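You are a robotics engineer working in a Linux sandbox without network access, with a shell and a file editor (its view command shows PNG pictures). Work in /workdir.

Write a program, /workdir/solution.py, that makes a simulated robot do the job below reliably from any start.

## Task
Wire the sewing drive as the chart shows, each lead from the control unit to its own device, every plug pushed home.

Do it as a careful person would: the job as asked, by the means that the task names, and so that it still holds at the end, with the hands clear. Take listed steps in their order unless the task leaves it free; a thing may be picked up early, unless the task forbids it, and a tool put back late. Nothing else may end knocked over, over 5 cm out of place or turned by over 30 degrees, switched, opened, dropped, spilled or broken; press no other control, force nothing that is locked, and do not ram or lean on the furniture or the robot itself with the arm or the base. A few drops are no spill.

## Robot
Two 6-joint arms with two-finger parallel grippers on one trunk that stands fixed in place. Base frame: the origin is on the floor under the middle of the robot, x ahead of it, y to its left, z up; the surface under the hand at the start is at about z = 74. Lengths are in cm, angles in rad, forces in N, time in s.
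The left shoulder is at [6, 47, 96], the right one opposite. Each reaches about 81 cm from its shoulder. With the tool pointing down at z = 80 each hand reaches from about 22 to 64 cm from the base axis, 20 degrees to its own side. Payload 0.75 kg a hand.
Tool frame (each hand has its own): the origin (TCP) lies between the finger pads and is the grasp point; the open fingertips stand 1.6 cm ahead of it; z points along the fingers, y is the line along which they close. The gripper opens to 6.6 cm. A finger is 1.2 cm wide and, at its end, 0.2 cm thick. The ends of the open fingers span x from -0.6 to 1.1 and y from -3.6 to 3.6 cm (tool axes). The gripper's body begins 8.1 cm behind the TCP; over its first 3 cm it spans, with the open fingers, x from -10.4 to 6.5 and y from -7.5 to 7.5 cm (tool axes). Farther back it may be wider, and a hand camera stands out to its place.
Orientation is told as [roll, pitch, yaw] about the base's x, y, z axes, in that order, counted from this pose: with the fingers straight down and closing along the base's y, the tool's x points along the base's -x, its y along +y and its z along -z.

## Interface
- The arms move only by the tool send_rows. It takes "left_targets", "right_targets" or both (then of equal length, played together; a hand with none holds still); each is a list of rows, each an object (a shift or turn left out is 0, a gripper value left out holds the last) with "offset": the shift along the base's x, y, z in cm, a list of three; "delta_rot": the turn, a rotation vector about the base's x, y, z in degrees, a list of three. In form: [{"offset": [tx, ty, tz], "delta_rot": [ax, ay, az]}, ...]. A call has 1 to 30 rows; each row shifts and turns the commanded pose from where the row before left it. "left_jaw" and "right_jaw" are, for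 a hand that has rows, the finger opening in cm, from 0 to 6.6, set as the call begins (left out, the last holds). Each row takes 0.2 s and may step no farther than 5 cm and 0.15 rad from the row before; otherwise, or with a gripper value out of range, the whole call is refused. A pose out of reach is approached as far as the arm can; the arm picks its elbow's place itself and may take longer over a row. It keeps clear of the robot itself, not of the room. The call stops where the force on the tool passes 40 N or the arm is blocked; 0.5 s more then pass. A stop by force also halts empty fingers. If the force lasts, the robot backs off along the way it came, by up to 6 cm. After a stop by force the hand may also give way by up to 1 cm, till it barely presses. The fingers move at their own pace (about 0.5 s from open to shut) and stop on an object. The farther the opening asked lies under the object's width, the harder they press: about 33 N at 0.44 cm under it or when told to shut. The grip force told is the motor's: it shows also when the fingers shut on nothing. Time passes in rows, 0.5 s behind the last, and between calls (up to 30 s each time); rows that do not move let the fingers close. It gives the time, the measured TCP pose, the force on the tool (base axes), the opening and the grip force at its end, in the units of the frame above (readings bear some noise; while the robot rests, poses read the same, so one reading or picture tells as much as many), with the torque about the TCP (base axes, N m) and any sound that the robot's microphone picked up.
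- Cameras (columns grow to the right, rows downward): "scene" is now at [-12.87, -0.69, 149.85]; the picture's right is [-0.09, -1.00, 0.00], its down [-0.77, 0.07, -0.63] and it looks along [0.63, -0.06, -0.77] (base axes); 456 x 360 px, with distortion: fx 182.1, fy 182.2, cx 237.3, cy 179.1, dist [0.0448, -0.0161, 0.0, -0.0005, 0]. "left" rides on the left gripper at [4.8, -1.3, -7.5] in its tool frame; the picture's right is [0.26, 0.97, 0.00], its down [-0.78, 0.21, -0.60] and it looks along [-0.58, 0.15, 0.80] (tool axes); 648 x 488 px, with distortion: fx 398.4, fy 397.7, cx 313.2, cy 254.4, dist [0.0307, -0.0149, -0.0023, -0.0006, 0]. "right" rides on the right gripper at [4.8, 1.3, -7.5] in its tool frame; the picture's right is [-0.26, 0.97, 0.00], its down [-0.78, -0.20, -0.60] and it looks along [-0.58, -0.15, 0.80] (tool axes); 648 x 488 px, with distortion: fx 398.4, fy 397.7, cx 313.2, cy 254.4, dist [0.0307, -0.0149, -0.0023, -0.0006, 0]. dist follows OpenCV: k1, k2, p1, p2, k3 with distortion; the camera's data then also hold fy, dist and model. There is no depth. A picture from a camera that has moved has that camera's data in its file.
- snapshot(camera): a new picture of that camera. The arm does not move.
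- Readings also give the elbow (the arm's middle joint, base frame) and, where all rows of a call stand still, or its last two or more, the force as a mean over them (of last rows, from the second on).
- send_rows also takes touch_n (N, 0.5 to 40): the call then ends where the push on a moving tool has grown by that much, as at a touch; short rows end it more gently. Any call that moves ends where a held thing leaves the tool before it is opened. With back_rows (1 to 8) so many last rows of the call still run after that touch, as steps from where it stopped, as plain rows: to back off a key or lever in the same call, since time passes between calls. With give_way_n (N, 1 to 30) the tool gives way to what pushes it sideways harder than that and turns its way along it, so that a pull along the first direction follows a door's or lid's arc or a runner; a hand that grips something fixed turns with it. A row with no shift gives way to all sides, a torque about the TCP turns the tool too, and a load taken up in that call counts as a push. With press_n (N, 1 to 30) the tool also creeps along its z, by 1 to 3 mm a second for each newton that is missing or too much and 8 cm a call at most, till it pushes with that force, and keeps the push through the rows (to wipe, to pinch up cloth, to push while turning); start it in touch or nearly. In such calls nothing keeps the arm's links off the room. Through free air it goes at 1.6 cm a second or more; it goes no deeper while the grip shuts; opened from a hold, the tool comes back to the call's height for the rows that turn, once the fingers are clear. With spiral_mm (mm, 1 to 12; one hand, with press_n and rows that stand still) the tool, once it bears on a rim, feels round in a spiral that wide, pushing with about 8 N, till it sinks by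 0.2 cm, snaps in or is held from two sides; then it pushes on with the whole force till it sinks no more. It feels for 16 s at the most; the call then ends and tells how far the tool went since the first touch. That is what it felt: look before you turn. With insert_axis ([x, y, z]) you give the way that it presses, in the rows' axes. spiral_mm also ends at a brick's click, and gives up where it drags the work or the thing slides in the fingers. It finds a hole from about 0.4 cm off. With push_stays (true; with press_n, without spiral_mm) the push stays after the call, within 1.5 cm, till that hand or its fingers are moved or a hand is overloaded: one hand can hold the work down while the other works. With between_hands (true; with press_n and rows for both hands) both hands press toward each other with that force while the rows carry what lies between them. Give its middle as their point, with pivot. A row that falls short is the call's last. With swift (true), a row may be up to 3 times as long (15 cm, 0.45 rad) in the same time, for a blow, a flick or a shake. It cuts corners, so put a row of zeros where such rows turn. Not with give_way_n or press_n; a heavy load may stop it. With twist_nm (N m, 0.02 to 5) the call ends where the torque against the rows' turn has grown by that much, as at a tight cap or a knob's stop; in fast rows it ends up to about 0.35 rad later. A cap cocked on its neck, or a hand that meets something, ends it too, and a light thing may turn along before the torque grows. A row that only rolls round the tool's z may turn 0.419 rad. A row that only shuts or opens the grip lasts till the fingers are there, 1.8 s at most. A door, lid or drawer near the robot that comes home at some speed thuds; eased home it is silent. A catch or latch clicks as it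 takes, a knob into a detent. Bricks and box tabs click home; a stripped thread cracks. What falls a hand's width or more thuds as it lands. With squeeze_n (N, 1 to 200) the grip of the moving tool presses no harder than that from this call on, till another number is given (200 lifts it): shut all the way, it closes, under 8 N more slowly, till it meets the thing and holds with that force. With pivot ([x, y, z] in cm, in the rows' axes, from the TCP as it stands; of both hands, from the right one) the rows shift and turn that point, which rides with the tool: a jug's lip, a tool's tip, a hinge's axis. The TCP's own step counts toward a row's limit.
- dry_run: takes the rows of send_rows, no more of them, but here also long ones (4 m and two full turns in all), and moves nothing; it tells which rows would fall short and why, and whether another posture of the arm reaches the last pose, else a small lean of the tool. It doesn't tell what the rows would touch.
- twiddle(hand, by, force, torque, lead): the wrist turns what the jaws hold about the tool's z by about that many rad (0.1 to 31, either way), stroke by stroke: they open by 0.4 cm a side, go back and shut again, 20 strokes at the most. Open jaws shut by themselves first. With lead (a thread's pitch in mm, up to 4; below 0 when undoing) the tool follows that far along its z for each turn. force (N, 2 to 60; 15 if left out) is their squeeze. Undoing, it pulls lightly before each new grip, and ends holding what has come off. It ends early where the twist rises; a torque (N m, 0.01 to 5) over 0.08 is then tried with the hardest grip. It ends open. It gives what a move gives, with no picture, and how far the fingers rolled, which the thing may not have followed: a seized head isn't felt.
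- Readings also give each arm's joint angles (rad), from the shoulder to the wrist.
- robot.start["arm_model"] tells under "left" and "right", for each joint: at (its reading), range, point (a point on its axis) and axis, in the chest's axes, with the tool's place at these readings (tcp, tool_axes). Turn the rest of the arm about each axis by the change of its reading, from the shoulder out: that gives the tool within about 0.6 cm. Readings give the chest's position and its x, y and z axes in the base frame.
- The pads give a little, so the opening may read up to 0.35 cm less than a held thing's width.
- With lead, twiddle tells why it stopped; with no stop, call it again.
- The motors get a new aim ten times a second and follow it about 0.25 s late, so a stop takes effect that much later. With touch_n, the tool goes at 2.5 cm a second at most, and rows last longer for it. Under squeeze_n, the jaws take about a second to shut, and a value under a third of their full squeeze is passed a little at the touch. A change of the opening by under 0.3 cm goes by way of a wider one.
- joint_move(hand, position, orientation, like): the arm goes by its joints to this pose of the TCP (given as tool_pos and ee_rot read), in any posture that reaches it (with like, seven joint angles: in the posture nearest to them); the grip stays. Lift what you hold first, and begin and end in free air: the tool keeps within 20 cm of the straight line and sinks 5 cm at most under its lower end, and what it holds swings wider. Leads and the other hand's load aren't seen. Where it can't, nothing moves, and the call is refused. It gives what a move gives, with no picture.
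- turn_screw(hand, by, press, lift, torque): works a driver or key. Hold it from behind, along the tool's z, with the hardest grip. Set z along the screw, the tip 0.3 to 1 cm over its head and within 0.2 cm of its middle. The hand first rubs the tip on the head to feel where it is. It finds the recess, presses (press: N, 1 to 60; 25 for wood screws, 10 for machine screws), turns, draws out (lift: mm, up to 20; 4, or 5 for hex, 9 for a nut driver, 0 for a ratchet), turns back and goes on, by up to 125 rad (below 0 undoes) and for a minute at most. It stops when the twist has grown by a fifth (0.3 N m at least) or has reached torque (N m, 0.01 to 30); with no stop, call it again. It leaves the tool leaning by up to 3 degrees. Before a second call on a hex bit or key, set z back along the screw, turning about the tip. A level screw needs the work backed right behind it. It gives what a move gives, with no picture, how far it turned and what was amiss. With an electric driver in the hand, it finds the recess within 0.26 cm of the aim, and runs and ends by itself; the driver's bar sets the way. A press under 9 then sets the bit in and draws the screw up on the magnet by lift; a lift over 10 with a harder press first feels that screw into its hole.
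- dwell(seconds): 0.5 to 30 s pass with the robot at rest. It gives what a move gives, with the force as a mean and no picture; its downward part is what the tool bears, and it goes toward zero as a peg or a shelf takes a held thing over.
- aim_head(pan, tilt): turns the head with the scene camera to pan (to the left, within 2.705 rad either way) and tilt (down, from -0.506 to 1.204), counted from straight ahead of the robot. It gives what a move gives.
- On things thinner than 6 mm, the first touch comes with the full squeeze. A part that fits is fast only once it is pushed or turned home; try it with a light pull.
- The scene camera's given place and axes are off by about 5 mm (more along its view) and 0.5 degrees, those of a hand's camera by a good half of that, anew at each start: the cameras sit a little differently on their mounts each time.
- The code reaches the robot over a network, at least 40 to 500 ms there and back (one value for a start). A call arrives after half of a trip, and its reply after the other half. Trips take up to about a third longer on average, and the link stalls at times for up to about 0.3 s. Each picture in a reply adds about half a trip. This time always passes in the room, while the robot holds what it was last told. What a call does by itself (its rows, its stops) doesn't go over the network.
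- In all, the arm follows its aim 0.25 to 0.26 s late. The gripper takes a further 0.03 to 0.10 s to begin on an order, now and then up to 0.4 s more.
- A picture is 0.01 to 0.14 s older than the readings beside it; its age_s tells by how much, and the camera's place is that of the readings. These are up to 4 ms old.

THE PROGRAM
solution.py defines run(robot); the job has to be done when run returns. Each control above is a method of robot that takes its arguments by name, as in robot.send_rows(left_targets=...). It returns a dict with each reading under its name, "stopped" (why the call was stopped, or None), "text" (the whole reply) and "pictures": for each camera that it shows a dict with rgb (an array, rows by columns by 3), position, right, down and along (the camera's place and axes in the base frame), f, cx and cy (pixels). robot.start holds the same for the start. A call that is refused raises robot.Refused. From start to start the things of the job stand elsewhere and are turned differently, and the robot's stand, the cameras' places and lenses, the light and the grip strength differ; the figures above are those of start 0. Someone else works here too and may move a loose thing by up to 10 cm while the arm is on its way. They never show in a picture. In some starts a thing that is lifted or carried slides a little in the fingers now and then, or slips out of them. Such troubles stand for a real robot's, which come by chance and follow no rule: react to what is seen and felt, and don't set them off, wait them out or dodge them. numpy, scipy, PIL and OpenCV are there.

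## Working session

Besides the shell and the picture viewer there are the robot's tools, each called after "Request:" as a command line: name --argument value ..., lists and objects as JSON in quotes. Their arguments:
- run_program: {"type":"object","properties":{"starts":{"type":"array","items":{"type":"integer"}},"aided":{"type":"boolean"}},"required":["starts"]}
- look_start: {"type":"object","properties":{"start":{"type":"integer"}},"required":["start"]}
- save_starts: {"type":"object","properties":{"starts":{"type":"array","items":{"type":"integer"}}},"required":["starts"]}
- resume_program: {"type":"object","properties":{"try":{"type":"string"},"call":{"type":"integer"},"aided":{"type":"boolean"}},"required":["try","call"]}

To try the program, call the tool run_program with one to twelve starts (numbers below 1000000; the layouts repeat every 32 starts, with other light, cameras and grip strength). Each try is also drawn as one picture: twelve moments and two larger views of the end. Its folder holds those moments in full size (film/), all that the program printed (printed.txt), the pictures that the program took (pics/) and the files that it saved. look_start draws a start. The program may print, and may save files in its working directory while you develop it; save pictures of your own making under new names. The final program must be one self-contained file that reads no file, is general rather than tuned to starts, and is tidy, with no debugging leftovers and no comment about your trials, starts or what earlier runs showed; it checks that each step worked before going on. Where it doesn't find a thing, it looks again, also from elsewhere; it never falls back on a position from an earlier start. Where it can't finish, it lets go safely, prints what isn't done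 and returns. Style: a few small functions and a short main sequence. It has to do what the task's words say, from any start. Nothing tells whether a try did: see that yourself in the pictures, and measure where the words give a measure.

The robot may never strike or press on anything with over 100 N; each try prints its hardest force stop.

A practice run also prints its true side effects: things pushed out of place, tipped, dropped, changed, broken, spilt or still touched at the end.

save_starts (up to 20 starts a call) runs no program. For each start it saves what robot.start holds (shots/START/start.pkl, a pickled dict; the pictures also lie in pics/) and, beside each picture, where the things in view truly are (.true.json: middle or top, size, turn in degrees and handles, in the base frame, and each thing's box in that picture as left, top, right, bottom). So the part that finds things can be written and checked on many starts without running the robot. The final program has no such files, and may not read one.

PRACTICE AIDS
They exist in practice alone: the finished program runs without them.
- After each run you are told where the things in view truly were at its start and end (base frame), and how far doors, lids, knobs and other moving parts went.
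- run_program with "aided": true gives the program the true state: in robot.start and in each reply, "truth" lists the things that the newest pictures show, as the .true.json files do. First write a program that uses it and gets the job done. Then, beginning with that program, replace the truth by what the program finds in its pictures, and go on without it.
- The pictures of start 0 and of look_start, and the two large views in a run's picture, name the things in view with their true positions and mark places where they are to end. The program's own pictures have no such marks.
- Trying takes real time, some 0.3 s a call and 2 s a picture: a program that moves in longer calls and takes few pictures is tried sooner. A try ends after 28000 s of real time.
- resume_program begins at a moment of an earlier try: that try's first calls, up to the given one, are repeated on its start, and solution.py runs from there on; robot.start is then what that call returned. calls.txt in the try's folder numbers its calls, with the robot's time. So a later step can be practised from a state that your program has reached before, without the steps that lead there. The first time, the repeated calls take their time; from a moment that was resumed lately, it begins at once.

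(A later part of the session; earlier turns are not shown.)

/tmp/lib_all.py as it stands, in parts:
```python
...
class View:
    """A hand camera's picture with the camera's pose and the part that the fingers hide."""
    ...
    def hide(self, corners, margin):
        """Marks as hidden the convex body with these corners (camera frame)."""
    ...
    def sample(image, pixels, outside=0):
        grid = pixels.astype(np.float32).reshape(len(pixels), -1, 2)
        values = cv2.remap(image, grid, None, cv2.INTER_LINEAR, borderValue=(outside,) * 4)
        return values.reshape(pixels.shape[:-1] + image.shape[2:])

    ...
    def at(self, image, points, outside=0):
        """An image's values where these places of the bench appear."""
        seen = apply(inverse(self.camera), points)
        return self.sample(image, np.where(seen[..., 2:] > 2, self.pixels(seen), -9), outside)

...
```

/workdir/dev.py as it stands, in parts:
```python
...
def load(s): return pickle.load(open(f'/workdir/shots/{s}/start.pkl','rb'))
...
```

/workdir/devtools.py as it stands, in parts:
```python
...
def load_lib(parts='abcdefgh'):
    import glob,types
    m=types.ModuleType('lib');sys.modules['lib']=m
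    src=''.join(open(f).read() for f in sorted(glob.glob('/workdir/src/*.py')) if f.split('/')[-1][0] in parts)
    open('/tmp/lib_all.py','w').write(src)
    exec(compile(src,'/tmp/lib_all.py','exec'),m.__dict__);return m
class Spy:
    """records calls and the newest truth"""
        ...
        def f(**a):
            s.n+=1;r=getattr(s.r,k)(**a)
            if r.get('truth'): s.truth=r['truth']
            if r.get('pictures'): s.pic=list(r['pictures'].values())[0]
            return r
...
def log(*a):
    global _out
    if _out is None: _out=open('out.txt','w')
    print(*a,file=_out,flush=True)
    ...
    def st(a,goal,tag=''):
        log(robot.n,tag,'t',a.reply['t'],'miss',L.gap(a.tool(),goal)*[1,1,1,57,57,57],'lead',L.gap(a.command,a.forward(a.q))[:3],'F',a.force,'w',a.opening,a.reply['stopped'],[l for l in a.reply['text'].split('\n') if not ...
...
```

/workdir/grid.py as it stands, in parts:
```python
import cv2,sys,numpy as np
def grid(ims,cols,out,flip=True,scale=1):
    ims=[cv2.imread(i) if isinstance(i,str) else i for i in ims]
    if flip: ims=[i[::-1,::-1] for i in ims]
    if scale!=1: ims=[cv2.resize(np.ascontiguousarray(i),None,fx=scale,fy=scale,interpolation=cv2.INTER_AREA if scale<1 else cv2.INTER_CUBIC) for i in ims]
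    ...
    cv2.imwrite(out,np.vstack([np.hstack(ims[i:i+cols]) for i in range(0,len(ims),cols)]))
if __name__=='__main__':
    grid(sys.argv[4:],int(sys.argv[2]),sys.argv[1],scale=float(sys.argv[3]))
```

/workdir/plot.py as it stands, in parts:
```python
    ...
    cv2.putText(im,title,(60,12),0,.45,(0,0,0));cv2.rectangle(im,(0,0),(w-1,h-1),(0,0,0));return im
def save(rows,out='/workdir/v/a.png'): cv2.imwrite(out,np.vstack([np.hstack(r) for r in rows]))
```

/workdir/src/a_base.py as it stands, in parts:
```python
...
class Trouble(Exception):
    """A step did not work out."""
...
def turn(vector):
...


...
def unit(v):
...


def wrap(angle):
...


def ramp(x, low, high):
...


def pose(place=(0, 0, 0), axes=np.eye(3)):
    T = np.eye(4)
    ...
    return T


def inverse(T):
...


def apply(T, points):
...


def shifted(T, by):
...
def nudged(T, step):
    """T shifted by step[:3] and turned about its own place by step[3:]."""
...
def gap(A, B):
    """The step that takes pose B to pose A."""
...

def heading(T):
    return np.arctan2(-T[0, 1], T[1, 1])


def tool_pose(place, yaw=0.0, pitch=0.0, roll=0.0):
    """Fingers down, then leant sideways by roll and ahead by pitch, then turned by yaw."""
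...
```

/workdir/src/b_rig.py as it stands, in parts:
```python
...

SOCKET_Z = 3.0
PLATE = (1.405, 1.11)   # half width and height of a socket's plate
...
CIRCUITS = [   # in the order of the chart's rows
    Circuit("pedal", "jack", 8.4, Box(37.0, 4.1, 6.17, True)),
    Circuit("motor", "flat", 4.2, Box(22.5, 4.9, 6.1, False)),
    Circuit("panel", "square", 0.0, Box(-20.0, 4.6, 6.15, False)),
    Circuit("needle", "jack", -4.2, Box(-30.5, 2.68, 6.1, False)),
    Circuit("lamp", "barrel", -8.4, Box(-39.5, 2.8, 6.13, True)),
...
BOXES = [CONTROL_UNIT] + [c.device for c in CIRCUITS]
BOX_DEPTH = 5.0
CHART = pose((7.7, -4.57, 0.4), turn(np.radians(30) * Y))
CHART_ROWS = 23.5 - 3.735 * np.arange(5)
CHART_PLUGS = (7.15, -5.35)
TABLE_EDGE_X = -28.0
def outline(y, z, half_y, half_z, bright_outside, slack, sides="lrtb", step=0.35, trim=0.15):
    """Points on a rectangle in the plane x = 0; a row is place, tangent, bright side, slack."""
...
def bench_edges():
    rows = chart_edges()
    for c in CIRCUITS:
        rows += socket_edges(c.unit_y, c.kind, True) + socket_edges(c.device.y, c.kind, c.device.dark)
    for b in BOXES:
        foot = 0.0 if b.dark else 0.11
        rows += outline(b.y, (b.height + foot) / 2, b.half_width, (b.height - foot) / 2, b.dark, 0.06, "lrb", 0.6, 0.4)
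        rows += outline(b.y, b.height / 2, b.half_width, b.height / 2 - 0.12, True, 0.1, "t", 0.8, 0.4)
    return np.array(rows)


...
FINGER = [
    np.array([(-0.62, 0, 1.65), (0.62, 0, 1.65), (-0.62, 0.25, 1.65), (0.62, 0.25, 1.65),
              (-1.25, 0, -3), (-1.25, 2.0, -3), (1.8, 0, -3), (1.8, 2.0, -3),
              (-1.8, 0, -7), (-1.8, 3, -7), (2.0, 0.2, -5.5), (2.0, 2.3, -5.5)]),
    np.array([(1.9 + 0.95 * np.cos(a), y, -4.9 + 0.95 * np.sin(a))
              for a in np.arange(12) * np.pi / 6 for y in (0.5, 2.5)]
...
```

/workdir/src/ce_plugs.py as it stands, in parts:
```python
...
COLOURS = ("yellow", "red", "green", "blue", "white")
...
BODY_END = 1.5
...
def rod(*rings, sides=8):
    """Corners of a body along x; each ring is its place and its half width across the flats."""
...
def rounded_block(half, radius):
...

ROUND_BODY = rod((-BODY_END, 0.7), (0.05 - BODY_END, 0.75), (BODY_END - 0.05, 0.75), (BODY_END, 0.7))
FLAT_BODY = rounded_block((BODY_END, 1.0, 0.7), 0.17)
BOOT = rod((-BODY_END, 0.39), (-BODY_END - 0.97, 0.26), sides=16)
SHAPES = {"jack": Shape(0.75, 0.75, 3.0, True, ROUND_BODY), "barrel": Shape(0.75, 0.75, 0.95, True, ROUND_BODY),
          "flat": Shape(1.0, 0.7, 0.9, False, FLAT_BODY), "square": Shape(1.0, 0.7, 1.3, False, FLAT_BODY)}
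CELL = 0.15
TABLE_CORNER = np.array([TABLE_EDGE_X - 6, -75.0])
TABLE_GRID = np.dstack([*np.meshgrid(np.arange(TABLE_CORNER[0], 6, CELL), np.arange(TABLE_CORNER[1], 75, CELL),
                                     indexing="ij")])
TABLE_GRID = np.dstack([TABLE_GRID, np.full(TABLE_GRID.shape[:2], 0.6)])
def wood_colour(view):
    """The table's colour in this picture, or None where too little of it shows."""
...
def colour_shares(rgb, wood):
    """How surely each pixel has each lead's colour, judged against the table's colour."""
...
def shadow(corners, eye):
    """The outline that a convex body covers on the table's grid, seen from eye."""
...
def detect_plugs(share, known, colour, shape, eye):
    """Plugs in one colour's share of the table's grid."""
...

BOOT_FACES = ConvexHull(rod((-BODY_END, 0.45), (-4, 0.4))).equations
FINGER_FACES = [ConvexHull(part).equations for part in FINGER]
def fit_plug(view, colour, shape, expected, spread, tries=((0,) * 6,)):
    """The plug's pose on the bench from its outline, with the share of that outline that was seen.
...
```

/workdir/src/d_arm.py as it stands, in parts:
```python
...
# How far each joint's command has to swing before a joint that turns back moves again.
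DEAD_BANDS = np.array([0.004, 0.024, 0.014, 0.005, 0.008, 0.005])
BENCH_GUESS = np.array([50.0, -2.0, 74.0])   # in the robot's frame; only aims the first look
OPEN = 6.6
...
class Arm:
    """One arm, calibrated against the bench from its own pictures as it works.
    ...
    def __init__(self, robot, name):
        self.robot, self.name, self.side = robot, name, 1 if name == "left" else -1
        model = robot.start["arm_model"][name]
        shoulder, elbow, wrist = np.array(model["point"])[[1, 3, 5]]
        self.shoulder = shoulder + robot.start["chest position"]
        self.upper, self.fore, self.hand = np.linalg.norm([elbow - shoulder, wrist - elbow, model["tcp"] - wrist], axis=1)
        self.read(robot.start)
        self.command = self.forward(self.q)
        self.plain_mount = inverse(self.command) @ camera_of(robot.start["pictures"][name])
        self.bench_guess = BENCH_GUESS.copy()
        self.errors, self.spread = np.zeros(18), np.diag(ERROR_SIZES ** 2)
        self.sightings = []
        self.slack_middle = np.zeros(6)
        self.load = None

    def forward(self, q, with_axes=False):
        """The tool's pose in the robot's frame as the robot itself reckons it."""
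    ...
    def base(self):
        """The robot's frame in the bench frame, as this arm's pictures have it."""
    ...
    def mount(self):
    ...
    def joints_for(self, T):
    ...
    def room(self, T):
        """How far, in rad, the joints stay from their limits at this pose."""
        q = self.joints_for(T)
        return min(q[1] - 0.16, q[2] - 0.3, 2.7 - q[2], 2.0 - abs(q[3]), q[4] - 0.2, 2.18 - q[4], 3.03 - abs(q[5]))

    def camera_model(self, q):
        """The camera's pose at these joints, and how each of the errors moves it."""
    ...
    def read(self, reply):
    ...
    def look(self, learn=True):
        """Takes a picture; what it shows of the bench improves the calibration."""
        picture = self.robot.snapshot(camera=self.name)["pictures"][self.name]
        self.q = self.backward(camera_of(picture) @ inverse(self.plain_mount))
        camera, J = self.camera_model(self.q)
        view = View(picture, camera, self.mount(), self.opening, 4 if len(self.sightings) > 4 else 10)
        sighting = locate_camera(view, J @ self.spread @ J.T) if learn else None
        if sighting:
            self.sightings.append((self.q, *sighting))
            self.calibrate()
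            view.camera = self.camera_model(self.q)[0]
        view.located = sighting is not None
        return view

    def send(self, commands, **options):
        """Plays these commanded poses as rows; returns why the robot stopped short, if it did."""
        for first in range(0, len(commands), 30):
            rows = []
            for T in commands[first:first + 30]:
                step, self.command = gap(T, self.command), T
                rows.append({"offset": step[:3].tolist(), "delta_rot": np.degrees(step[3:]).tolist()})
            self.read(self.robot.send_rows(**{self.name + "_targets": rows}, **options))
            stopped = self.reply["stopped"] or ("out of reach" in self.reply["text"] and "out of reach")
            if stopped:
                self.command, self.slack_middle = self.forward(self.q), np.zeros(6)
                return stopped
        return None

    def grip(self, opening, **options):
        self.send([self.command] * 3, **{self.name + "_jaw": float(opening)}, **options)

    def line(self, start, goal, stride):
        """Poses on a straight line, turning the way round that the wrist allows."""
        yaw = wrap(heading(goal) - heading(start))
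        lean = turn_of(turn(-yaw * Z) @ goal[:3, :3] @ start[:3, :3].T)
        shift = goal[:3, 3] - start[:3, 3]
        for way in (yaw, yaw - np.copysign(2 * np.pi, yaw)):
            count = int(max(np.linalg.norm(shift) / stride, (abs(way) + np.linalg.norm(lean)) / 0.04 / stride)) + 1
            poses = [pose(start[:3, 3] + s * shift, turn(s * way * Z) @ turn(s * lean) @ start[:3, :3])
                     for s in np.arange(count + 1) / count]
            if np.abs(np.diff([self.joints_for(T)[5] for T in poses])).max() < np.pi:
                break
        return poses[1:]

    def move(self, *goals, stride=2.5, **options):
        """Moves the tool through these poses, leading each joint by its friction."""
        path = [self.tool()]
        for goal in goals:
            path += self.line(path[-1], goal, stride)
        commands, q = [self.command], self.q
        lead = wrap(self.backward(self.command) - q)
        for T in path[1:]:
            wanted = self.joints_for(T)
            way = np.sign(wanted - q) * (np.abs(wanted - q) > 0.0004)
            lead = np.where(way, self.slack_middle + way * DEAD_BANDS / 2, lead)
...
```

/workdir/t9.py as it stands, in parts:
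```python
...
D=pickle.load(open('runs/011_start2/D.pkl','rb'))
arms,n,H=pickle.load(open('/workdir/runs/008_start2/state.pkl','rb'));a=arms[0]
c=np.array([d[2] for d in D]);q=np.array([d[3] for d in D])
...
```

```bash
cd /workdir; python3 - <<'E'
s=open('src/b_rig.py').read()
s=s.replace("SOCKET_Z = 3.0","SOCKET_Z = 3.2").replace("7.23,","7.43,").replace("6.17,","6.37,").replace("6.1,","6.3,").replace("6.15,","6.35,").replace("6.13,","6.33,").replace("(7.7, -4.57, 0.4)","(7.7, -4.57, 0.6)")
s=s.replace("foot = 0.0 if b.dark else 0.11","foot = 0.2 if b.dark else 0.31")
s=s.replace("rows += outline(b.y, b.height / 2, b.half_width, b.height / 2 - 0.12, True, 0.1, \"t\", 0.8, 0.4)","rows += outline(b.y, b.height / 2, b.half_width, b.height / 2 - 0.12, True, 0.1, \"t\", 0.8, 0.4)")
s+='''

def block(low, high, step=1.2):
    """Points on the faces of a box."""
    points = np.array(list(product(*[np.linspace(a, b, int((b - a) / step) + 2) for a, b in zip(low, high)])))
    return points[((points == low) | (points == high)).any(1)]


# The rest of the hand in the tool frame: its rail, its camera, the housing opposite that, and the wrist.
HAND = np.concatenate([block((-2.5, -7.5, -11), (3, 7.5, -8.1)), block((3, -3, -12), (7, 3, -7)),
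                       block((-10.4, -2.2, -14.5), (-2.5, 2.2, -9)), block((-3, -3, -21), (3, 3, -11), 2.5)])
FINGER_POINTS = np.concatenate([s * FINGER[0][:4] + (1 - s) * FINGER[0][[4, 6, 5, 7]] for s in np.linspace(0.2, 0.8, 4)]
                               + FINGER)
# What stands on the bench, each as its lowest and highest corner: the boxes, the treadle, the motor,
# the sensor's knob, the lamp's neck and head, and the leaning chart in steps.
FIXTURES = [((0, b.y - b.half_width, 0), (BOX_DEPTH + 0.5, b.y + b.half_width, b.height + 0.1)) for b in BOXES] + [
    ((0, 32.5, 0), (24, 41.5, 7)), ((5, 14, 0), (16, 32, 11.5)), ((0.4, -32.6, 0), (4.6, -28.4, 9.6)),
    ((1.6, -40.4, 0), (3.4, -38.6, 24)), ((4, -43, 14), (20, -31, 26)),
] + [((7.3 + 0.577 * z, -26, z), (40, 17, z + 4)) for z in range(0, 28, 4)]


'''
open('src/b_rig.py','w').write(s)

s=open('src/ce_plugs.py').read()
s=s.replace("ROUND_BODY = rod((-BODY_END, 0.7), (0.05 - BODY_END, 0.75), (BODY_END - 0.05, 0.75), (BODY_END, 0.7))","ROUND_BODY = rod((-1.49, 0.7), (-1.45, 0.74), (1.45, 0.74), (1.49, 0.7))")
s=s.replace("rounded_block((BODY_END, 1.0, 0.7), 0.17)","rounded_block((1.495, 0.993, 0.7), 0.2)").replace("rod((-BODY_END, 0.39), (-BODY_END - 0.97, 0.26), sides=16)","rod((-BODY_END, 0.425), (-2.47, 0.285), sides=16)")
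s=s.replace("ConvexHull(rod((-BODY_END, 0.45), (-4, 0.4)))","ConvexHull(rod((-BODY_END, 0.5), (-4, 0.4)))")
open('src/ce_plugs.py','w').write(s)

s=open('src/d_arm.py').read()
s=s.replace('''DEAD_BANDS = np.array([0.004, 0.024, 0.014, 0.005, 0.008, 0.005])
''','''DEAD_BANDS = np.array([0.005, 0.029, 0.013, 0.005, 0.009, 0.005])
JOINT_STIFFNESS = np.array([10000, 17500, 17500, 3500, 5500, 2000])   # N cm / rad
''')
s=s.replace('''        self.slack_middle = np.zeros(6)
        self.load = None
''','''        self.way, self.lead = np.zeros(6), np.zeros(6)
        self.wood = None
''')
s=s.replace("return min(q[1] - 0.16, q[2] - 0.3, 2.7 - q[2], 2.0 - abs(q[3]), q[4] - 0.2, 2.18 - q[4], 3.03 - abs(q[5]))",
"return min(q[1] - 0.1, q[2] - 0.55, 2.7 - q[2], 2.2 - abs(q[3]), q[4] - 0.2, 2.18 - q[4], 3.1 - abs(q[5]))")
s=s.replace('''        view.located = sighting is not None
''','''        view.located = sighting is not None
        wood = wood_colour(view)
        self.wood = self.wood if wood is None else wood
        view.shares = None if self.wood is None else colour_shares(view.rgb, self.wood)
''')
i=s.index("    def send(self")
s=s[:i]+'''    def send(self, commands, **options):
        """Plays these commanded poses as rows; returns why the robot stopped short, if it did."""
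        rows = []
        for T in commands:
            step, self.command = gap(T, self.command), T
            parts = int(max(np.linalg.norm(step[:3]) / 4.9, np.linalg.norm(step[3:]) / 0.145)) + 1
            rows += [{"offset": (step[:3] / parts).tolist(), "delta_rot": np.degrees(step[3:] / parts).tolist()}] * parts
        for first in range(0, len(rows), 30):
            self.read(self.robot.send_rows(**{self.name + "_targets": rows[first:first + 30]}, **options))
            stopped = self.reply["stopped"] or ("out of reach" in self.reply["text"] and "out of reach")
            if stopped:
                self.command, self.way, self.lead = self.forward(self.q), np.zeros(6), np.zeros(6)
                return stopped
        return None

    def grip(self, opening):
        self.send([self.command] * 3, **{self.name + "_jaw": float(opening)})

    def follow(self, path, learning=1.0):
        """Moves the tool through these poses; each joint's command leads it by its friction."""
        commands, q = [], self.q if learning == 1 else self.wanted
        for T in path:
            self.wanted = self.joints_for(T)
            moving = np.abs(self.wanted - q) > 0.002
            way = np.where(moving, np.sign(self.wanted - q), self.way)
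            self.lead, self.way = self.lead + (way - self.way) * DEAD_BANDS / 2, way
            q = np.where(moving, self.wanted, q)
            commands.append(self.forward(self.wanted + self.lead))
        stopped = self.send(commands)
        if stopped:
            raise Trouble(f"the {self.name} arm was {stopped}")
        self.lead = self.lead + learning * np.clip(wrap(self.wanted - self.q), -0.03, 0.03)

    def go(self, goal, stride=1.5):
        self.follow(line(self.tool(), goal, stride))

    def glide(self, start, goal, stride):
        """Moves along a line in short steps, making up for the error after each."""
        for T in line(start, goal, stride):
            self.follow([T], learning=0.45)

    def swing(self, start, goal, stride):
        """Poses from start to goal with the joints turning evenly and the height changing evenly."""
        first, last = self.joints_for(start), self.joints_for(goal)
        count = int(max(np.linalg.norm(goal[:3, 3] - start[:3, 3]), 25 * np.abs(last - first).max()) / stride) + 1
        shares = np.arange(1, count + 1) / count
        poses = [self.tool(first + s * (last - first)) for s in shares]
        return [shifted(T, (s * goal[2, 3] + (1 - s) * start[2, 3] - T[2, 3]) * Z) for s, T in zip(shares, poses)]

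    def push(self, goal, force):
        """Aims at goal and bears on along the bench's x with about this force; the joints are not alike in stiffness."""
        q = self.joints_for(goal)
        T, points, axes = self.forward(q, True)
        torques = np.cross(axes, apply(T, (0, 0, 1.3)) - points) @ self.base()[0, :3] * force
        return self.send([self.forward(q + self.lead + torques / JOINT_STIFFNESS)])

    def relax(self):
        self.lead, self.way = self.lead - self.way * DEAD_BANDS / 2, np.zeros(6)
        self.send([self.forward(self.q + self.lead)])


'''
open('src/d_arm.py','w').write(s)
s=open('src/a_base.py').read()
s=s.replace('''def heading(T):
    return np.arctan2(-T[0, 1], T[1, 1])
''','''def line(start, goal, stride):
    """Poses at most stride apart on the straight way to goal."""
    step = gap(goal, start)
    count = int(max(np.linalg.norm(step[:3]), 25 * np.linalg.norm(step[3:])) / stride - 0.01) + 1
    return [nudged(start, step * k / count) for k in range(1, count + 1)]


def apart(A, B):
    return np.linalg.norm(A[:3, 3] - B[:3, 3])
''')
open('src/a_base.py','w').write(s)
E
cat > src/e_table.py <<'E'
# ---------------------------------------------------------------- what lies on the table

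class Lead:
    """A lead, the sockets that it belongs in (by their y), and the poses of its plugs that are home."""

    def __init__(self, colour, circuit):
        self.colour, self.circuit, self.shape = colour, circuit, SHAPES[circuit.kind]
        self.home = {}

    def empty_sockets(self):
        return [y for y in (self.circuit.unit_y, self.circuit.device.y) if y not in self.home]

    def place_name(self, y):
        return f"{self.circuit.name} socket of the " + ("control unit" if y == self.circuit.unit_y else "device")


def home_pose(y, roll=0.0):
    return pose((-BODY_END, y, SOCKET_Z), turn(roll * X))


def upright(plug):
    """The frame at a plug with its x along the plug and its z straight up."""
    return pose(plug[:3, 3], turn(np.arctan2(plug[1, 0], plug[0, 0]) * Z))


def on_its_side(plug, shape):
    return not shape.round and abs(plug[2, 1]) > 0.7


def whole(shape):
    """Corners of a plug's parts: its body, its boot and its tip."""
    return [shape.body, BOOT, rod((BODY_END, 0.35), (BODY_END + shape.tip, 0.35))]


def cells_of(points):
    return np.round((points[..., :2] - TABLE_CORNER) / CELL).astype(np.int32)[..., ::-1]


class Table:
    """The loose plugs and the cables on the table, as the newest pictures have them."""

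    def __init__(self, leads):
        self.leads = leads
        self.cables = np.zeros(TABLE_GRID.shape[:2], np.float32)
        self.plugs, self.fresh = [], []

    def forget(self, plug):
        self.plugs = [p for p in self.plugs if p is not plug]

    def update(self, view):
        eye, camera = view.camera[:3, 3], inverse(view.camera)
        for lead in self.leads.values():
            for home in lead.home.values():
                view.hide(apply(camera @ home, np.r_[lead.shape.body, BOOT]), 3)
        rays = eye - TABLE_GRID
        known = (view.at(view.hidden, TABLE_GRID, 1) < 0.01) & (TABLE_GRID[..., 0] < -0.4)
        known &= np.hypot(rays[..., 0], rays[..., 1]) < 1.5 * rays[..., 2]
        shares = {colour: view.at(view.shares[colour], TABLE_GRID) for colour in COLOURS}
        shares["white"] *= (TABLE_GRID[..., 0] > TABLE_EDGE_X + 0.8) & (np.abs(TABLE_GRID[..., 1]) < 60)
        anything = np.max(list(shares.values()), axis=0)
        for colour, lead in self.leads.items():
            found = detect_plugs(shares[colour], known & (anything < shares[colour] + 0.5), colour, lead.shape, eye)
            self.merge(lead, found if lead.empty_sockets() else [], known)
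            for plug, part in product(found, (1.08 * lead.shape.body, BOOT)):
                cv2.fillConvexPoly(shares[colour], cells_of(shadow(apply(plug.pose, part), eye)), 0)
        self.cables[known] = (np.max(list(shares.values()), axis=0) > 0.6)[known]

    def merge(self, lead, found, known):
        """Takes a picture's plugs of one lead in place of those that it should have shown."""
        def in_sight(plug):
            columns, rows = cells_of(apply(plug.pose, 1.3 * lead.shape.body)).T
            return known[np.clip(rows, 0, len(known) - 1), np.clip(columns, 0, known.shape[1] - 1)].all()

        def is_fresh(plug):
            return any(plug is p for p in self.fresh)

        old = [p for p in self.plugs if p.colour == lead.colour
               and (not in_sight(p) or (is_fresh(p) and any(apart(p.pose, f.pose) < 1.5 for f in found)))]
        self.fresh += found
        kept = []
        for plug in sorted(found + old, key=lambda p: -p.score - 0.25 * is_fresh(p)):
            if all(apart(plug.pose, p.pose) > 1.5 for p in kept):
                kept.append(plug)
        self.plugs = [p for p in self.plugs if p.colour != lead.colour] + kept[:len(lead.empty_sockets())]

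    def crowd(self, but):
        """Maps of the cables and of the loose plugs other than this one."""
        plugs = np.zeros_like(self.cables)
        for plug in self.plugs:
            for part in whole(self.leads[plug.colour].shape) if plug is not but else ():
                cv2.fillConvexPoly(plugs, cv2.convexHull(cells_of(apply(plug.pose, part))), 1)
        return self.cables, plugs


def covered(image, frame, along, across):
    """The marked area of a map in two strips, on either side of a frame's x axis."""
    xs, ys = np.arange(*along, CELL), np.arange(*across, CELL)
    points = np.dstack([*np.meshgrid(xs, np.r_[ys, -ys]), np.zeros((2 * len(ys), len(xs)))])
    return View.sample(image, cells_of(apply(frame, points))).sum() * CELL ** 2


E
cat > src/f_plan.py <<'E'
# ---------------------------------------------------------------- choosing what to do

# hold is the tool's pose in the plug's frame. A job ends in a socket or at a spot on the table.
Grasp = namedtuple("Grasp", "cost arm plug hold along pitch backward")
Job = namedtuple("Job", "cost grasp socket spot")
PITCHES = np.radians([-30, -15, 0, 10, 20, 28, 35, 40])
ALONGS = {-0.1: 0.0, -0.55: 0.3, 0.35: 0.3, -0.95: 1.0, 0.9: 1.5, -2.0: 3.0}   # places of the pinch, with their cost
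FINGER_GAP = 0.55
CABLE_LENGTH = 42.0


def clearance(tool, opening, leads, load=np.zeros((0, 3))):
    """The least distance of the hand and its load from what stands on the bench and from plugs that are home."""
    finger = FINGER_POINTS + opening / 2 * Y
    body = apply(tool, HAND)
    points = np.r_[body, apply(tool, np.r_[finger, finger * [1, -1, 1], load])]
    seated = [((-3.6, y - lead.shape.half_width, SOCKET_Z - 0.7), (0, y + lead.shape.half_width, SOCKET_Z + 0.7))
              for lead in leads.values() for y in lead.home]
    low, high = np.moveaxis(np.array(FIXTURES + seated, float), 1, 0)
    near = points[points[:, 0] > -6, None]
    outside = np.maximum(np.maximum(low - near, near - high), 0)
    return min(np.sqrt((outside ** 2).sum(-1).min(initial=4.0)), body[:, 2].min() - 1.2, points[:, 2].min() + 0.4)


def pinch(along, pitch, backward, axis_height, tip_height=0.17):
    """The tool's pose in a level plug's frame, its fingers reaching down past the plug's axis."""
    height = tip_height + 1.65 * np.cos(pitch) + 0.62 * abs(np.sin(pitch)) - axis_height
    return pose(along * X) @ tool_pose((height * np.tan(pitch) * (1 if backward else -1), 0, height), np.pi * backward, pitch)


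def standing(plug, shape):
    """A lying plug's half width and the height of its axis."""
    return (shape.half_height, shape.half_width) if on_its_side(plug, shape) else (shape.half_width, shape.half_height)


def ways_to_grasp(arm, plug, table, failed):
    shape = table.leads[plug.colour].shape
    half, height = standing(plug.pose, shape)
    frame, (cables, others) = upright(plug.pose), table.crowd(plug)
    for pitch, backward in product(PITCHES, (False, True)):
        room = arm.room(frame @ pinch(0, pitch, backward, height))
        for along, cost in ALONGS.items() if room > 0.04 else ():
            tool = frame @ pinch(along, pitch, backward, height)
            if clearance(tool, 2 * (half + FINGER_GAP), table.leads) < 0.35:
                continue
            lean = 2.2 * np.sin(pitch) * (1 if backward else -1)
            beside = (half + 0.15 if along > -BODY_END else 0.55, half + FINGER_GAP + 0.5)
            cost += 6 * covered(cables, frame, (along - 0.85, along + 0.85), beside)
            cost += 12 * covered(others, frame, (along - 0.8 + min(lean, 0), along + 0.8 + max(lean, 0)), beside)
            cost += 4 * ramp(room, 0.3, 0) + 0.6 * abs(pitch - 0.35) + 6 * ramp(plug.score, 0.7, 0.45)
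            cost += sum(1 + 2 * (g.along == along) + (g.pitch == pitch) + (g.arm is arm)
                        for g in failed if apart(g.plug.pose, plug.pose) < 1.5)
            yield Grasp(cost, arm, plug, inverse(plug.pose) @ tool, along, pitch, backward)


def way_into(arm, lead, y, hold, leads):
    """The cost of seating a plug that is held like this, and the plug's pose at home; None if it can't be done."""
    ways = []
    for roll in np.radians([0, -12, 12, -22, 22, -32, 32] if lead.shape.round else [0]):
        tool = home_pose(y, roll) @ hold
        room = min(arm.room(shifted(tool, by)) for by in ((0, 0, 0), (-lead.shape.tip - 4.5, 0, 0), (-3, 0, 4)))
        if room > 0.04 and min(clearance(shifted(tool, up * Z), 2 * lead.shape.half_width + 0.6, leads) for up in (0, 3)) > 0.25:
            ways.append((4 * ramp(room, 0.4, 0) + abs(roll), roll))
    return (min(ways)[0], home_pose(y, min(ways)[1])) if ways else None


def dragging(place, plug, table):
    """How far the lead's other end would be pulled along with this plug at that place."""
    ends = [p.pose for p in table.plugs if p.colour == plug.colour and p is not plug]
    ends += [home @ pose(-2.5 * X) for home in table.leads[plug.colour].home.values()]
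    return max([0.0] + [apart(place, end) - CABLE_LENGTH + 4 for end in ends])


class Planner:
    """Finds the cheapest next job: a plug straight into a socket, or else to a better spot on the table."""

    def __init__(self, arms, table):
        self.arms, self.table, self.failed = arms, table, []

    def next_job(self):
        self.entries = {}
        jobs, awkward = [], []
        for plug in self.table.plugs:
            grasps = [g for arm in self.arms for g in ways_to_grasp(arm, plug, self.table, self.failed)]
            jobs += self.direct_jobs(grasps)
            awkward.append(sorted(grasps, key=lambda g: g.cost))
        for grasps in sorted(filter(None, awkward), key=lambda grasps: grasps[0].cost):
            if grasps[0].cost + 7 < min([job.cost for job in jobs], default=np.inf):
                jobs += self.staging_jobs(grasps)
        return min(jobs, key=lambda job: job.cost, default=None)

    def entry(self, arm, lead, y, along, pitch):
        key = (arm.name, y, along, pitch)
        if key not in self.entries:
            self.entries[key] = way_into(arm, lead, y, pinch(along, pitch, False, lead.shape.half_height), self.table.leads)
        return self.entries[key]

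    def direct_jobs(self, grasps):
        for g in grasps:
            lead = self.table.leads[g.plug.colour]
            if g.backward or g.pitch < 0 or not -1 < g.along < 0.5 or on_its_side(g.plug.pose, lead.shape):
                continue
            for y in lead.empty_sockets():
                entry = self.entry(g.arm, lead, y, g.along, g.pitch)
                if entry:
                    yield Job(g.cost + entry[0] + 0.3 * dragging(entry[1], g.plug, self.table), g, y, None)

    def free_spots(self, plug):
        """Level poses on the table from which this plug could go straight into a socket, with their cost."""
        lead = self.table.leads[plug.colour]
        crowd = cv2.dilate(np.maximum(*self.table.crowd(plug)), np.ones((3, 3), np.uint8))
        takers = [(arm, pitch, entry[0] + 0.3 * dragging(entry[1], plug, self.table))
                  for arm, y, pitch in product(self.arms, lead.empty_sockets(), PITCHES[2:])
                  for entry in [self.entry(arm, lead, y, -0.1, pitch)] if entry]
        middle = self.arms[0].base()[1, 3]
        spots = []
        for x, y, yaw in product(np.arange(-22, -8, 1.5), middle + np.arange(-24, 24.1, 2), np.arange(12) * np.pi / 6):
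            spot = pose((x, y, lead.shape.half_height), turn(yaw * Z))
            cost = 1.5 * covered(crowd, spot, (-2.2, 2 + lead.shape.tip), (0, 1)) + covered(crowd, spot, (-1.8, 1.8), (1, 2.6))
            cost += dragging(spot, plug, self.table) + 0.03 * apart(spot, plug.pose) + self.unease(spot, plug)
            spots.append((cost, spot))
        for cost, spot in sorted(spots, key=lambda s: s[0]):
            rooms = [(extra, arm.room(spot @ pinch(-0.1, pitch, False, 0.7))) for arm, pitch, extra in takers]
            costs = [extra + 4 * ramp(room, 0.4, 0.1) for extra, room in rooms if room > 0.15]
            if costs:
                yield cost, cost + min(costs), spot

    def unease(self, spot, plug):
        """A plug stays where it is put if it points away from its lead's other end."""
        ends = [p.pose for p in self.table.plugs if p.colour == plug.colour and p is not plug]
        ends += [home @ pose(-12 * X) for home in self.table.leads[plug.colour].home.values()]
        return sum(1.5 * (1 - spot[:3, 0] @ unit(spot[:3, 3] - end[:3, 3])) for end in ends[:1])

    def staging_jobs(self, grasps):
        plug, best = grasps[0].plug, []
        shape = self.table.leads[plug.colour].shape
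        choice = list({(g.arm.name, g.pitch, g.backward): g for g in reversed(grasps)}.values())
        for least, cost, spot in self.free_spots(plug):
            if best and grasps[0].cost + 7 + least > best[0].cost:
                break
            for g, placed in product(choice, set_down(spot, plug.pose, shape)):
                if not best or g.cost + 7 + cost < best[0].cost:
                    tool = placed @ g.hold
                    if g.arm.room(tool) > 0.08 and clearance(tool, 3, self.table.leads) > 0.35:
                        best = [Job(g.cost + 7 + cost, g, None, placed)]
        return best


def set_down(spot, plug, shape):
    """Poses in which to let a plug go at a spot; one that lay on its side is let go leaning, to fall flat."""
    if not on_its_side(plug, shape):
        return [spot @ inverse(upright(plug)) @ plug]
    return [shifted(spot, 1.2 * Z) @ pose(axes=turn(lean * X)) @ inverse(upright(plug)) @ plug for lean in (0.75, -0.75)]


E
cat > src/g_work.py <<'E'
# ---------------------------------------------------------------- the work

# Poses for first looks at the drive, for the left arm: x, y, z and yaw, pitch, roll in degrees.
FIRST_LOOKS = [(-23, 12, 17, -28, 8, 0), (-25, 10, 21, -15, 20, 0), (-13, 13, 9, -25, 20, 0),
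               (-16, 17, 14, 40, 10, 10), (-10, 30, 9, 0, 5, -10), (-16, 38, 16, -55, 0, 0)]
CARRY_HEIGHT = 8.0
SLIDES = [(x, 0, z, 0, pitch, 0) for x, z, pitch in
          [(0.6, 0, 0), (-0.6, 0, 0), (0, -0.5, 0), (0, 0.5, 0), (0, 0, 0.3), (0, 0, -0.3), (-1.2, 0, 0), (1.2, 0, 0)]]
# Shifts along y and z with which a socket is tried.
AIMS = [(0, 0), (0, 0), (0, 0.17), (0, -0.17), (0.17, 0), (-0.17, 0), (0, 0.33), (0, -0.33)]


class Workplace:
    def __init__(self, robot):
        self.arms = [Arm(robot, name) for name in ("left", "right")]
        self.leads, self.parked = {}, set()
        self.table = Table(self.leads)
        self.planner = Planner(self.arms, self.table)
        self.chart_votes = np.zeros((len(CIRCUITS), len(COLOURS)))

    # ---- getting about

    def travel(self, arm, goal, load=np.zeros((0, 3)), stride=4.0):
        """Takes the hand to goal: up, across and down, by the first route that is clear."""
        for other in self.arms:
            if other is not arm:
                self.park(other)
        self.parked.discard(arm)
        self.route(arm, goal, load, stride)

    def route(self, arm, goal, load=np.zeros((0, 3)), stride=4.0):
        start, routes = arm.tool(), []
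        floor = min(0.8, *[clearance(T, arm.opening, self.leads, load) for T in (start, goal)]) - 0.15
        for back, height in product((0, 5, 10), (CARRY_HEIGHT, CARRY_HEIGHT + 3, CARRY_HEIGHT + 8)):
            up, over = [shifted(T, max(0, height - T[2, 3]) * Z) for T in (start, goal)]
            away, back_in = [shifted(T, -min(back, max(0, T[0, 3] + 22)) * X) for T in (up, over)]
            path = line(start, up, 2) + line(up, away, stride) + arm.swing(away, back_in, stride)
            path += line(back_in, over, stride) + line(over, goal, 2)
            path = [T for T, before in zip(path, [start] + path) if np.abs(gap(T, before)).max() > 1e-3] or [goal]
            worst = min(min(clearance(T, arm.opening, self.leads, load) - floor, 3 * (arm.room(T) + 0.05)) for T in path)
            routes.append((worst, path))
            if worst > 0:
                break
        arm.follow(max(routes, key=lambda r: r[0])[1])

    def park(self, arm):
        if arm not in self.parked:
            self.route(arm, tool_pose((-22, arm.base()[1, 3] + 44 * arm.side, 22)))
            self.parked.add(arm)

    # ---- looking

    def get_bearings(self, arm):
        """Calibrates an arm on the drive and the chart, and reads the chart on the way."""
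        for x, y, z, yaw, pitch, roll in FIRST_LOOKS * 2:
            if len(arm.sightings) >= len(FIRST_LOOKS):
                return
            goal = tool_pose((x, y * arm.side, z), *np.radians([yaw * arm.side, pitch, roll * arm.side]))
            if not arm.sightings:
                goal[:3, 3] = min(x, -22), goal[1, 3], max(z, 17)
            while arm.room(goal) < 0.1 and abs(goal[1, 3]) < 45:
                goal = shifted(goal, (-0.5, 2 * arm.side, 0))
            self.travel(arm, goal)
            view = arm.look()
            if view.located and view.shares:
                self.read_chart(view)
        if len(arm.sightings) < 3:
            raise Trouble(f"the {arm.name} camera does not find the drive")

    def read_chart(self, view):
        points = apply(CHART, [[(0, u + du, v + dv) for u, du, dv in product(CHART_PLUGS, (-0.6, 0, 0.6), (-0.3, 0.3))]
                               for v in CHART_ROWS])
        shown = view.at(view.hidden, points, 1) < 0.01
        self.chart_votes += np.array([(view.at(view.shares[c], points) * shown).sum(1) for c in COLOURS]).T

    def assign_leads(self):
        rows, columns = linear_sum_assignment(-self.chart_votes)
        if (self.chart_votes[rows, columns] > 3).sum() < len(CIRCUITS) - 1:
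            raise Trouble("the chart cannot be read")
        self.leads.update({COLOURS[c]: Lead(COLOURS[c], CIRCUITS[r]) for r, c in zip(rows, columns)})

    def look_at_table(self, place, height=21.0, yaw=0.0):
        """Looks down on a place with the arm on its side, from as steep as that arm can."""
        arm = self.arms[int(place[1] < self.arms[0].base()[1, 3])]
        for pitch, aside in sorted(product(np.radians([-22, -12, 0, 12]), (0, 4, 8, 14)), key=lambda o: o[0] + 0.04 * o[1]):
            goal = tool_pose((0, 0, height), yaw, pitch)
            camera = goal @ arm.mount()
            ray = camera[:3, 2] - 0.12 * camera[:3, 1]
            goal = shifted(goal, np.r_[place[:2], 0] - camera[:3, 3] + ray * camera[2, 3] / ray[2] + aside * arm.side * Y)
            if arm.room(goal) > 0.05 and clearance(goal, OPEN, self.leads) > 1:
                break
        else:
            return
        self.travel(arm, goal)
        if arm.opening < OPEN - 0.3:
            arm.grip(OPEN)
        self.table.update(arm.look())

    def missing(self):
        return [lead for lead in self.leads.values()
                if sum(p.colour == lead.colour for p in self.table.plugs) < len(lead.empty_sockets())]

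    def survey(self, near, thorough=False):
        """Looks over the table, from near outward, till all loose plugs are accounted for."""
        middle = self.arms[0].base()[1, 3]
        stations = [((-13, middle + y), 21, 0) for y in (-44, -27, -9, 9, 27, 44)]
        closer = [((x, middle + y), 13, yaw) for y in np.arange(-48, 49, 12) for x, yaw in ((-7, 0), (-21, 0.6 * np.sign(y)))]
        for places in [stations] + [closer] * thorough:
            for place, height, yaw in sorted(places, key=lambda s: np.linalg.norm(np.subtract(s[0], near[:2]))):
                if not self.missing():
                    return
                self.look_at_table(place, height, yaw)

    def choose_job(self):
        """The next job, for a plug that has been seen since anything was last moved."""
        for _ in range(8):
            job = self.planner.next_job()
            if job is None:
                self.table.plugs = []
                self.survey(np.zeros(2), thorough=True)
                job = self.planner.next_job()
            plug = job and job.grasp.plug
            if job is None or any(plug is p for p in self.table.fresh):
                return job
            self.look_at_table(plug.pose[:3, 3], 18)
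            self.table.forget(plug)
            self.survey(plug.pose[:3, 3])
        return job

    # ---- handling

    def pick_up(self, grasp):
        """Takes the plug; returns the tool's pose in its frame."""
        arm, plug, shape = grasp.arm, grasp.plug, self.leads[grasp.plug.colour].shape
        half, height = standing(plug.pose, shape)
        self.travel(arm, shifted(plug.pose @ grasp.hold, 6 * Z))
        arm.send([arm.command], **{arm.name + "_jaw": 2 * (half + FINGER_GAP)})
        arm.go(shifted(plug.pose @ grasp.hold, 2.6 * Z))
        seen = fit_plug(arm.look(), plug.colour, shape, plug.pose, (0.4, 0.4, 0.12, 0.08, 0.05, 0.15),
                        [(0,) * 6, (0.6, 0, 0, 0, 0, 0), (-0.6, 0, 0, 0, 0, 0)])
        note('hover fit', seen.score, gap(seen.pose, plug.pose) * [1, 1, 1, 57, 57, 57], truth_gap(seen))
        if seen.score < 0.35:
            raise Trouble(f"the {plug.colour} plug is no longer where it was seen")
        frame = upright(seen.pose)
        frame[2, 3] = max(height, frame[2, 3] - 0.15)
        goal = frame @ pinch(grasp.along, grasp.pitch, grasp.backward, height)
        arm.go(shifted(goal, 1.3 * Z))
        arm.glide(shifted(goal, 1.3 * Z), goal, 0.45)
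        miss = gap(arm.tool(), goal)
        arm.grip(0)
        note('down', miss * [1, 1, 1, 57, 57, 57], 'width', arm.opening)
        width = 2 * half if grasp.along > -BODY_END else 0.75
        if not -0.4 < arm.opening - width < 0.2:
            raise Trouble(f"the fingers did not close on the {plug.colour} plug alone")
        hold = inverse(frame) @ arm.tool()
        hold = nudged(hold, -gap(hold, inverse(frame) @ goal) * [0, 1, 0, 1, 0, 1])
        return inverse(plug.pose) @ upright(plug.pose) @ hold

    def check_hold(self, arm, lead, hold):
        """Sees how the plug sits between the fingers now."""
        view, expected = arm.look(), arm.tool() @ inverse(hold)
        seen = fit_plug(view, lead.colour, lead.shape, expected, (0.15, 0.06, 0.1, 0.02, 0.05, 0.02))
        if seen.score < 0.7 or apart(seen.pose, expected) > 0.25:
            slid = fit_plug(view, lead.colour, lead.shape, expected, (0.8, 0.06, 0.6, 0.02, 0.3, 0.02), [(0,) * 6] + SLIDES)
            seen = slid if slid.score > seen.score + 0.05 else seen
        note('hold fit', view.located, seen.score, gap(inverse(expected) @ seen.pose, np.eye(4)) * [1, 1, 1, 57, 57, 57], truth_gap(seen), arm.opening)
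        if seen.score < 0.3:
            raise Trouble(f"the {lead.colour} plug is not seen between the fingers")
        return inverse(seen.pose) @ arm.tool()

    def carry(self, arm, lead, hold, place):
        self.travel(arm, place @ hold, apply(inverse(hold), np.concatenate(whole(lead.shape))), 2.5)

    def let_go(self, arm):
        """Opens just enough, then draws the fingers away along themselves and upward."""
        arm.grip(min(OPEN, arm.opening + 1.0))
        tool = arm.tool()
        arm.go(shifted(tool, 1.5 * Z - 3 * tool[:3, 2]), 1.0)

    def put_down(self, arm, lead, hold, spot):
        self.carry(arm, lead, hold, shifted(spot, 3 * Z))
        hold = self.check_hold(arm, lead, hold)
        lowest = max(0, 0.15 - apply(spot @ hold, FINGER[0][:2])[:, 2].min())
        goal = shifted(spot, (0.1 + lowest) * Z) @ hold
        arm.go(shifted(goal, 0.6 * Z))
        arm.glide(shifted(goal, 0.6 * Z), goal, 0.6)
        self.let_go(arm)

    def seat(self, arm, lead, y, hold):
        """Brings the held plug to its socket and pushes it home."""
        def before(home, distance):
            return shifted(home, -(lead.shape.tip + distance) * X)

        def entry():
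            way = way_into(arm, lead, y, hold, self.leads)
            if way is None:
                raise Trouble(f"the {lead.colour} plug sits too awkwardly in the fingers")
            return way[1]

        home = entry()
        self.carry(arm, lead, hold, shifted(before(home, 4.5), 3 * Z))
        hold = self.check_hold(arm, lead, hold)
        for dy, dz in AIMS:
            home = shifted(entry(), (0, dy, dz))
            arm.go(before(home, 4.2) @ hold)
            arm.go(before(home, 2.2) @ hold, 0.7)
            start = before(home, 2.2) @ hold
            hold = self.check_hold(arm, lead, hold)
            arm.follow([before(home, 1.7) @ hold], learning=0.7)
            arm.glide(before(home, 1.7) @ hold, before(home, 0.2) @ hold, 0.3)
            note('at rim', gap(arm.tool() @ inverse(hold), before(home, 0.2)) * [1, 1, 1, 57, 57, 57], 'room', arm.room(arm.tool()), arm.force)
            if self.push_home(arm, lead, home, hold):
                return home
            arm.go(before(home, 1.5) @ hold, 0.7)
        raise Trouble(f"the {lead.colour} plug does not go into the {lead.place_name(y)}")

    def push_home(self, arm, lead, home, hold):
        """Pushes straight in, harder only while the plug rests; true once it has snapped in."""
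        def to_go():
            return home[0, 3] - (arm.tool() @ inverse(hold))[0, 3]

        force, snapped = 1.0, False
        while not snapped and force < (6 if to_go() > lead.shape.tip - 0.2 else 17):
            left = to_go()
            stopped = arm.push(shifted(home, -max(left - 0.55, -0.1) * X) @ hold, force)
            snapped = "snap" in arm.reply["text"]
            note('  push', force, gap(arm.tool() @ inverse(hold), home) * [1, 1, 1, 57, 57, 57], arm.force, stopped, snapped)
            if stopped:
                break
            force += 2 * (left - to_go() < 0.15 or to_go() < -0.1)
        arm.relax()
        return snapped

    def is_home(self, view, lead, home):
        seen = fit_plug(view, lead.colour, lead.shape, home, (0.4, 0.08, 0.08, 0.3 if lead.shape.round else 0.05, 0.05, 0.05))
        note('home fit', lead.colour, seen.score, gap(seen.pose, home) * [1, 1, 1, 57, 57, 57])
        return seen.score > 0.35 and seen.pose[0, 3] > home[0, 3] - 0.3

    def do(self, job):
        arm, lead = job.grasp.arm, self.leads[job.grasp.plug.colour]
        note('JOB', arm.name, lead.colour, 'cost %.1f grasp %.1f' % (job.cost, job.grasp.cost), job.grasp.along, 'pitch %d' % np.degrees(job.grasp.pitch), job.grasp.backward, 'from', brief(job.grasp.plug.pose), 'to', job.socket if job.spot is None else brief(job.spot))
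        self.table.forget(job.grasp.plug)
        self.table.fresh = []
        hold = self.pick_up(job.grasp)
        if job.socket is None:
            self.put_down(arm, lead, hold, job.spot)
            self.look_at_table(job.spot[:3, 3], 18)
            return
        home = self.seat(arm, lead, job.socket, hold)
        self.let_go(arm)
        if not self.is_home(arm.look(), lead, home):
            raise Trouble(f"the {lead.colour} plug did not stay in the {lead.place_name(job.socket)}")
        lead.home[job.socket] = home
        note('HOME', lead.colour, job.socket)

    def free_hand(self, arm):
        """After trouble: lays down what the hand may hold, and lifts the hand away."""
        arm.relax()
        if 0.3 < arm.opening < 2.6 and arm.reply[arm.name + "_grip_force"] > 5 and arm.tool()[2, 3] > 3:
            low = arm.tool()
            low[:3, 3] = np.clip(low[0, 3], -20, -9), low[1, 3], 2.4
            self.route(arm, low, stride=2.5)
        self.let_go(arm)

    def undone(self):
        return [f"the {lead.colour} lead is not in the {lead.place_name(y)}"
                for lead in self.leads.values() for y in lead.empty_sockets()]


def wire_all(place):
    for _ in range(40):
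        if not place.undone():
            return
        place.survey(place.arms[0].tool()[:3, 3])
        job = place.choose_job()
        if job is None:
            return
        try:
            place.do(job)
        except Trouble as trouble:
            print(trouble)
            note('TROUBLE', trouble)
            place.planner.failed.append(job.grasp)
            place.free_hand(job.grasp.arm)


def run(robot):
    place = Workplace(robot)
    for arm in place.arms:
        place.get_bearings(arm)
    place.assign_leads()
    wire_all(place)
    for arm in place.arms:
        place.park(arm)
    print("\n".join(place.undone()) or "all plugs are home")
E
cat > devrun.py <<'E'
"""dev wrapper: logging, shots, checkpoints"""
from devtools import *
import devtools,os,traceback
ORIG={0:(48,-7),1:(48,3),2:(53,3),4:(53,8)}
def make(robot,n=0):
    L=load_lib();robot=Spy(robot,n);t0=time.time();st={'o':None,'arm':None}
    L.note=lambda *a: log(robot.n,*[('%.2f'%x if isinstance(x,(float,np.floating)) else x) for x in a])
    L.brief=lambda T:'(%.1f %.1f %.1f yaw %d)'%(*T[:3,3],np.degrees(np.arctan2(T[1,0],T[0,0])))
    def origin():
        for t in robot.truth or []:
            if t['name']=='wiring chart': st['o']=(np.array(t['centre']),np.radians(t['yaw']+90))
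        if st['o'] is None: return None
        c,y=st['o'];return L.pose(c*[1,1,0]+74*L.Z,L.turn(y*L.Z))@L.pose((-17.4,4.5,0))
    def truth_gap(p):
        B=origin()
        if B is None: return ''
        tip={'yellow':3,'green':3,'white':.95,'red':.9,'blue':1.3}[p.colour]
        c=[L.inverse(B)@L.pose(t['centre'],L.turn(np.radians(t['yaw']+90)*L.Z)@L.turn(np.radians(t['tilt']-90)*L.Y))@L.pose(((1-tip)/2,0,0)) for t in robot.truth if t['name']==p.colour+' plug']
        if not c: return 'no truth'
        T=min(c,key=lambda T:L.apart(T,p.pose));D=L.inverse(T)@p.pose
        return 'vs truth %s pitch %.1f yaw %.1f'%(D[:3,3],-np.degrees(D[2,0]),np.degrees(D[1,0]))
    L.truth_gap=truth_gap
    look=L.Arm.look;os.makedirs('shots',exist_ok=True)
    def look2(a,*k,**kw):
        c0=a.camera_model(a.q)[0];v=look(a,*k,**kw);origin()
        log(robot.n,'   look',a.name,v.located,L.brief(a.tool()),'jump',(L.gap(v.camera,c0)*[1,1,1,57,57,57]),'rt %d'%(time.time()-t0))
        pickle.dump(dict(n=robot.n,name=a.name,pic={**robot.pic,'rgb':cv2.imencode('.png',robot.pic['rgb'])[1]},camera=v.camera,mount=a.mount(),tool=a.tool(),opening=a.opening,truth=robot.truth,q=a.q,wood=a.wood,bench=origin()),open('shots/%04d.pkl'%robot.n,'wb'))
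        return v
    L.Arm.look=look2
    choose=L.Workplace.choose_job
    def choose2(p):
        pickle.dump(p,open('ck_%d.pkl'%robot.n,'wb'));log(robot.n,'CHECKPOINT')
        j=choose(p);log(robot.n,'   plugs',[(q.colour[0],L.brief(q.pose),round(float(q.score),2)) for q in p.table.plugs]);return j
    L.Workplace.choose_job=choose2
    return L,robot
def run(robot):
    L,robot=make(robot)
    try: L.run(robot)
    except Exception: log(traceback.format_exc());raise
def resume(robot,run_,n):
    L,robot=make(robot,n)
    p=pickle.load(open('/workdir/runs/%s/ck_%d.pkl'%(run_,n),'rb'))
    for a in p.arms: a.robot=robot
    return L,robot,p
E
cat > solution.py <<'E'
import sys; sys.path.insert(0,'/workdir')
from devrun import run
E
cat > shots.py <<'E'
"""shots.py run 'sel' cols scale : sel = list of call numbers or lo-hi"""
from devtools import *
from grid import grid
import glob,os
def folder(r): return sorted(glob.glob('/workdir/runs/*/'),key=os.path.getmtime)[-1] if r=='.' else glob.glob('/workdir/runs/'+r+'*/')[0]
def shot(d,n):
    s=pickle.load(open(d+'shots/%04d.pkl'%n,'rb'));s['pic']['rgb']=cv2.imdecode(s['pic']['rgb'],1);return s
def numbers(d,sel):
    al=[int(os.path.basename(f)[:4]) for f in sorted(glob.glob(d+'shots/*.pkl'))];out=[]
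    for p in sel.split(','):
        lo,hi=(p.split('-')*2)[:2];out+=[n for n in al if int(lo)<=n<=int(hi)]
    return out
if __name__=='__main__':
    d=folder(sys.argv[1]);ims=[]
    for n in numbers(d,sys.argv[2]):
        s=shot(d,n);im=s['pic']['rgb'][::-1,::-1,::-1].copy();cv2.putText(im,'%d %s'%(n,s['name'][0]),(5,35),0,1.2,(255,255,0),2);ims.append(im)
    grid(ims,int(sys.argv[3]),'/workdir/v/a.png',flip=False,scale=float(sys.argv[4]))
E
python3 -c "
from devtools import *
L=load_lib();print(len(L.HAND),len(L.FINGER_POINTS))"
```

```text
638 55
```

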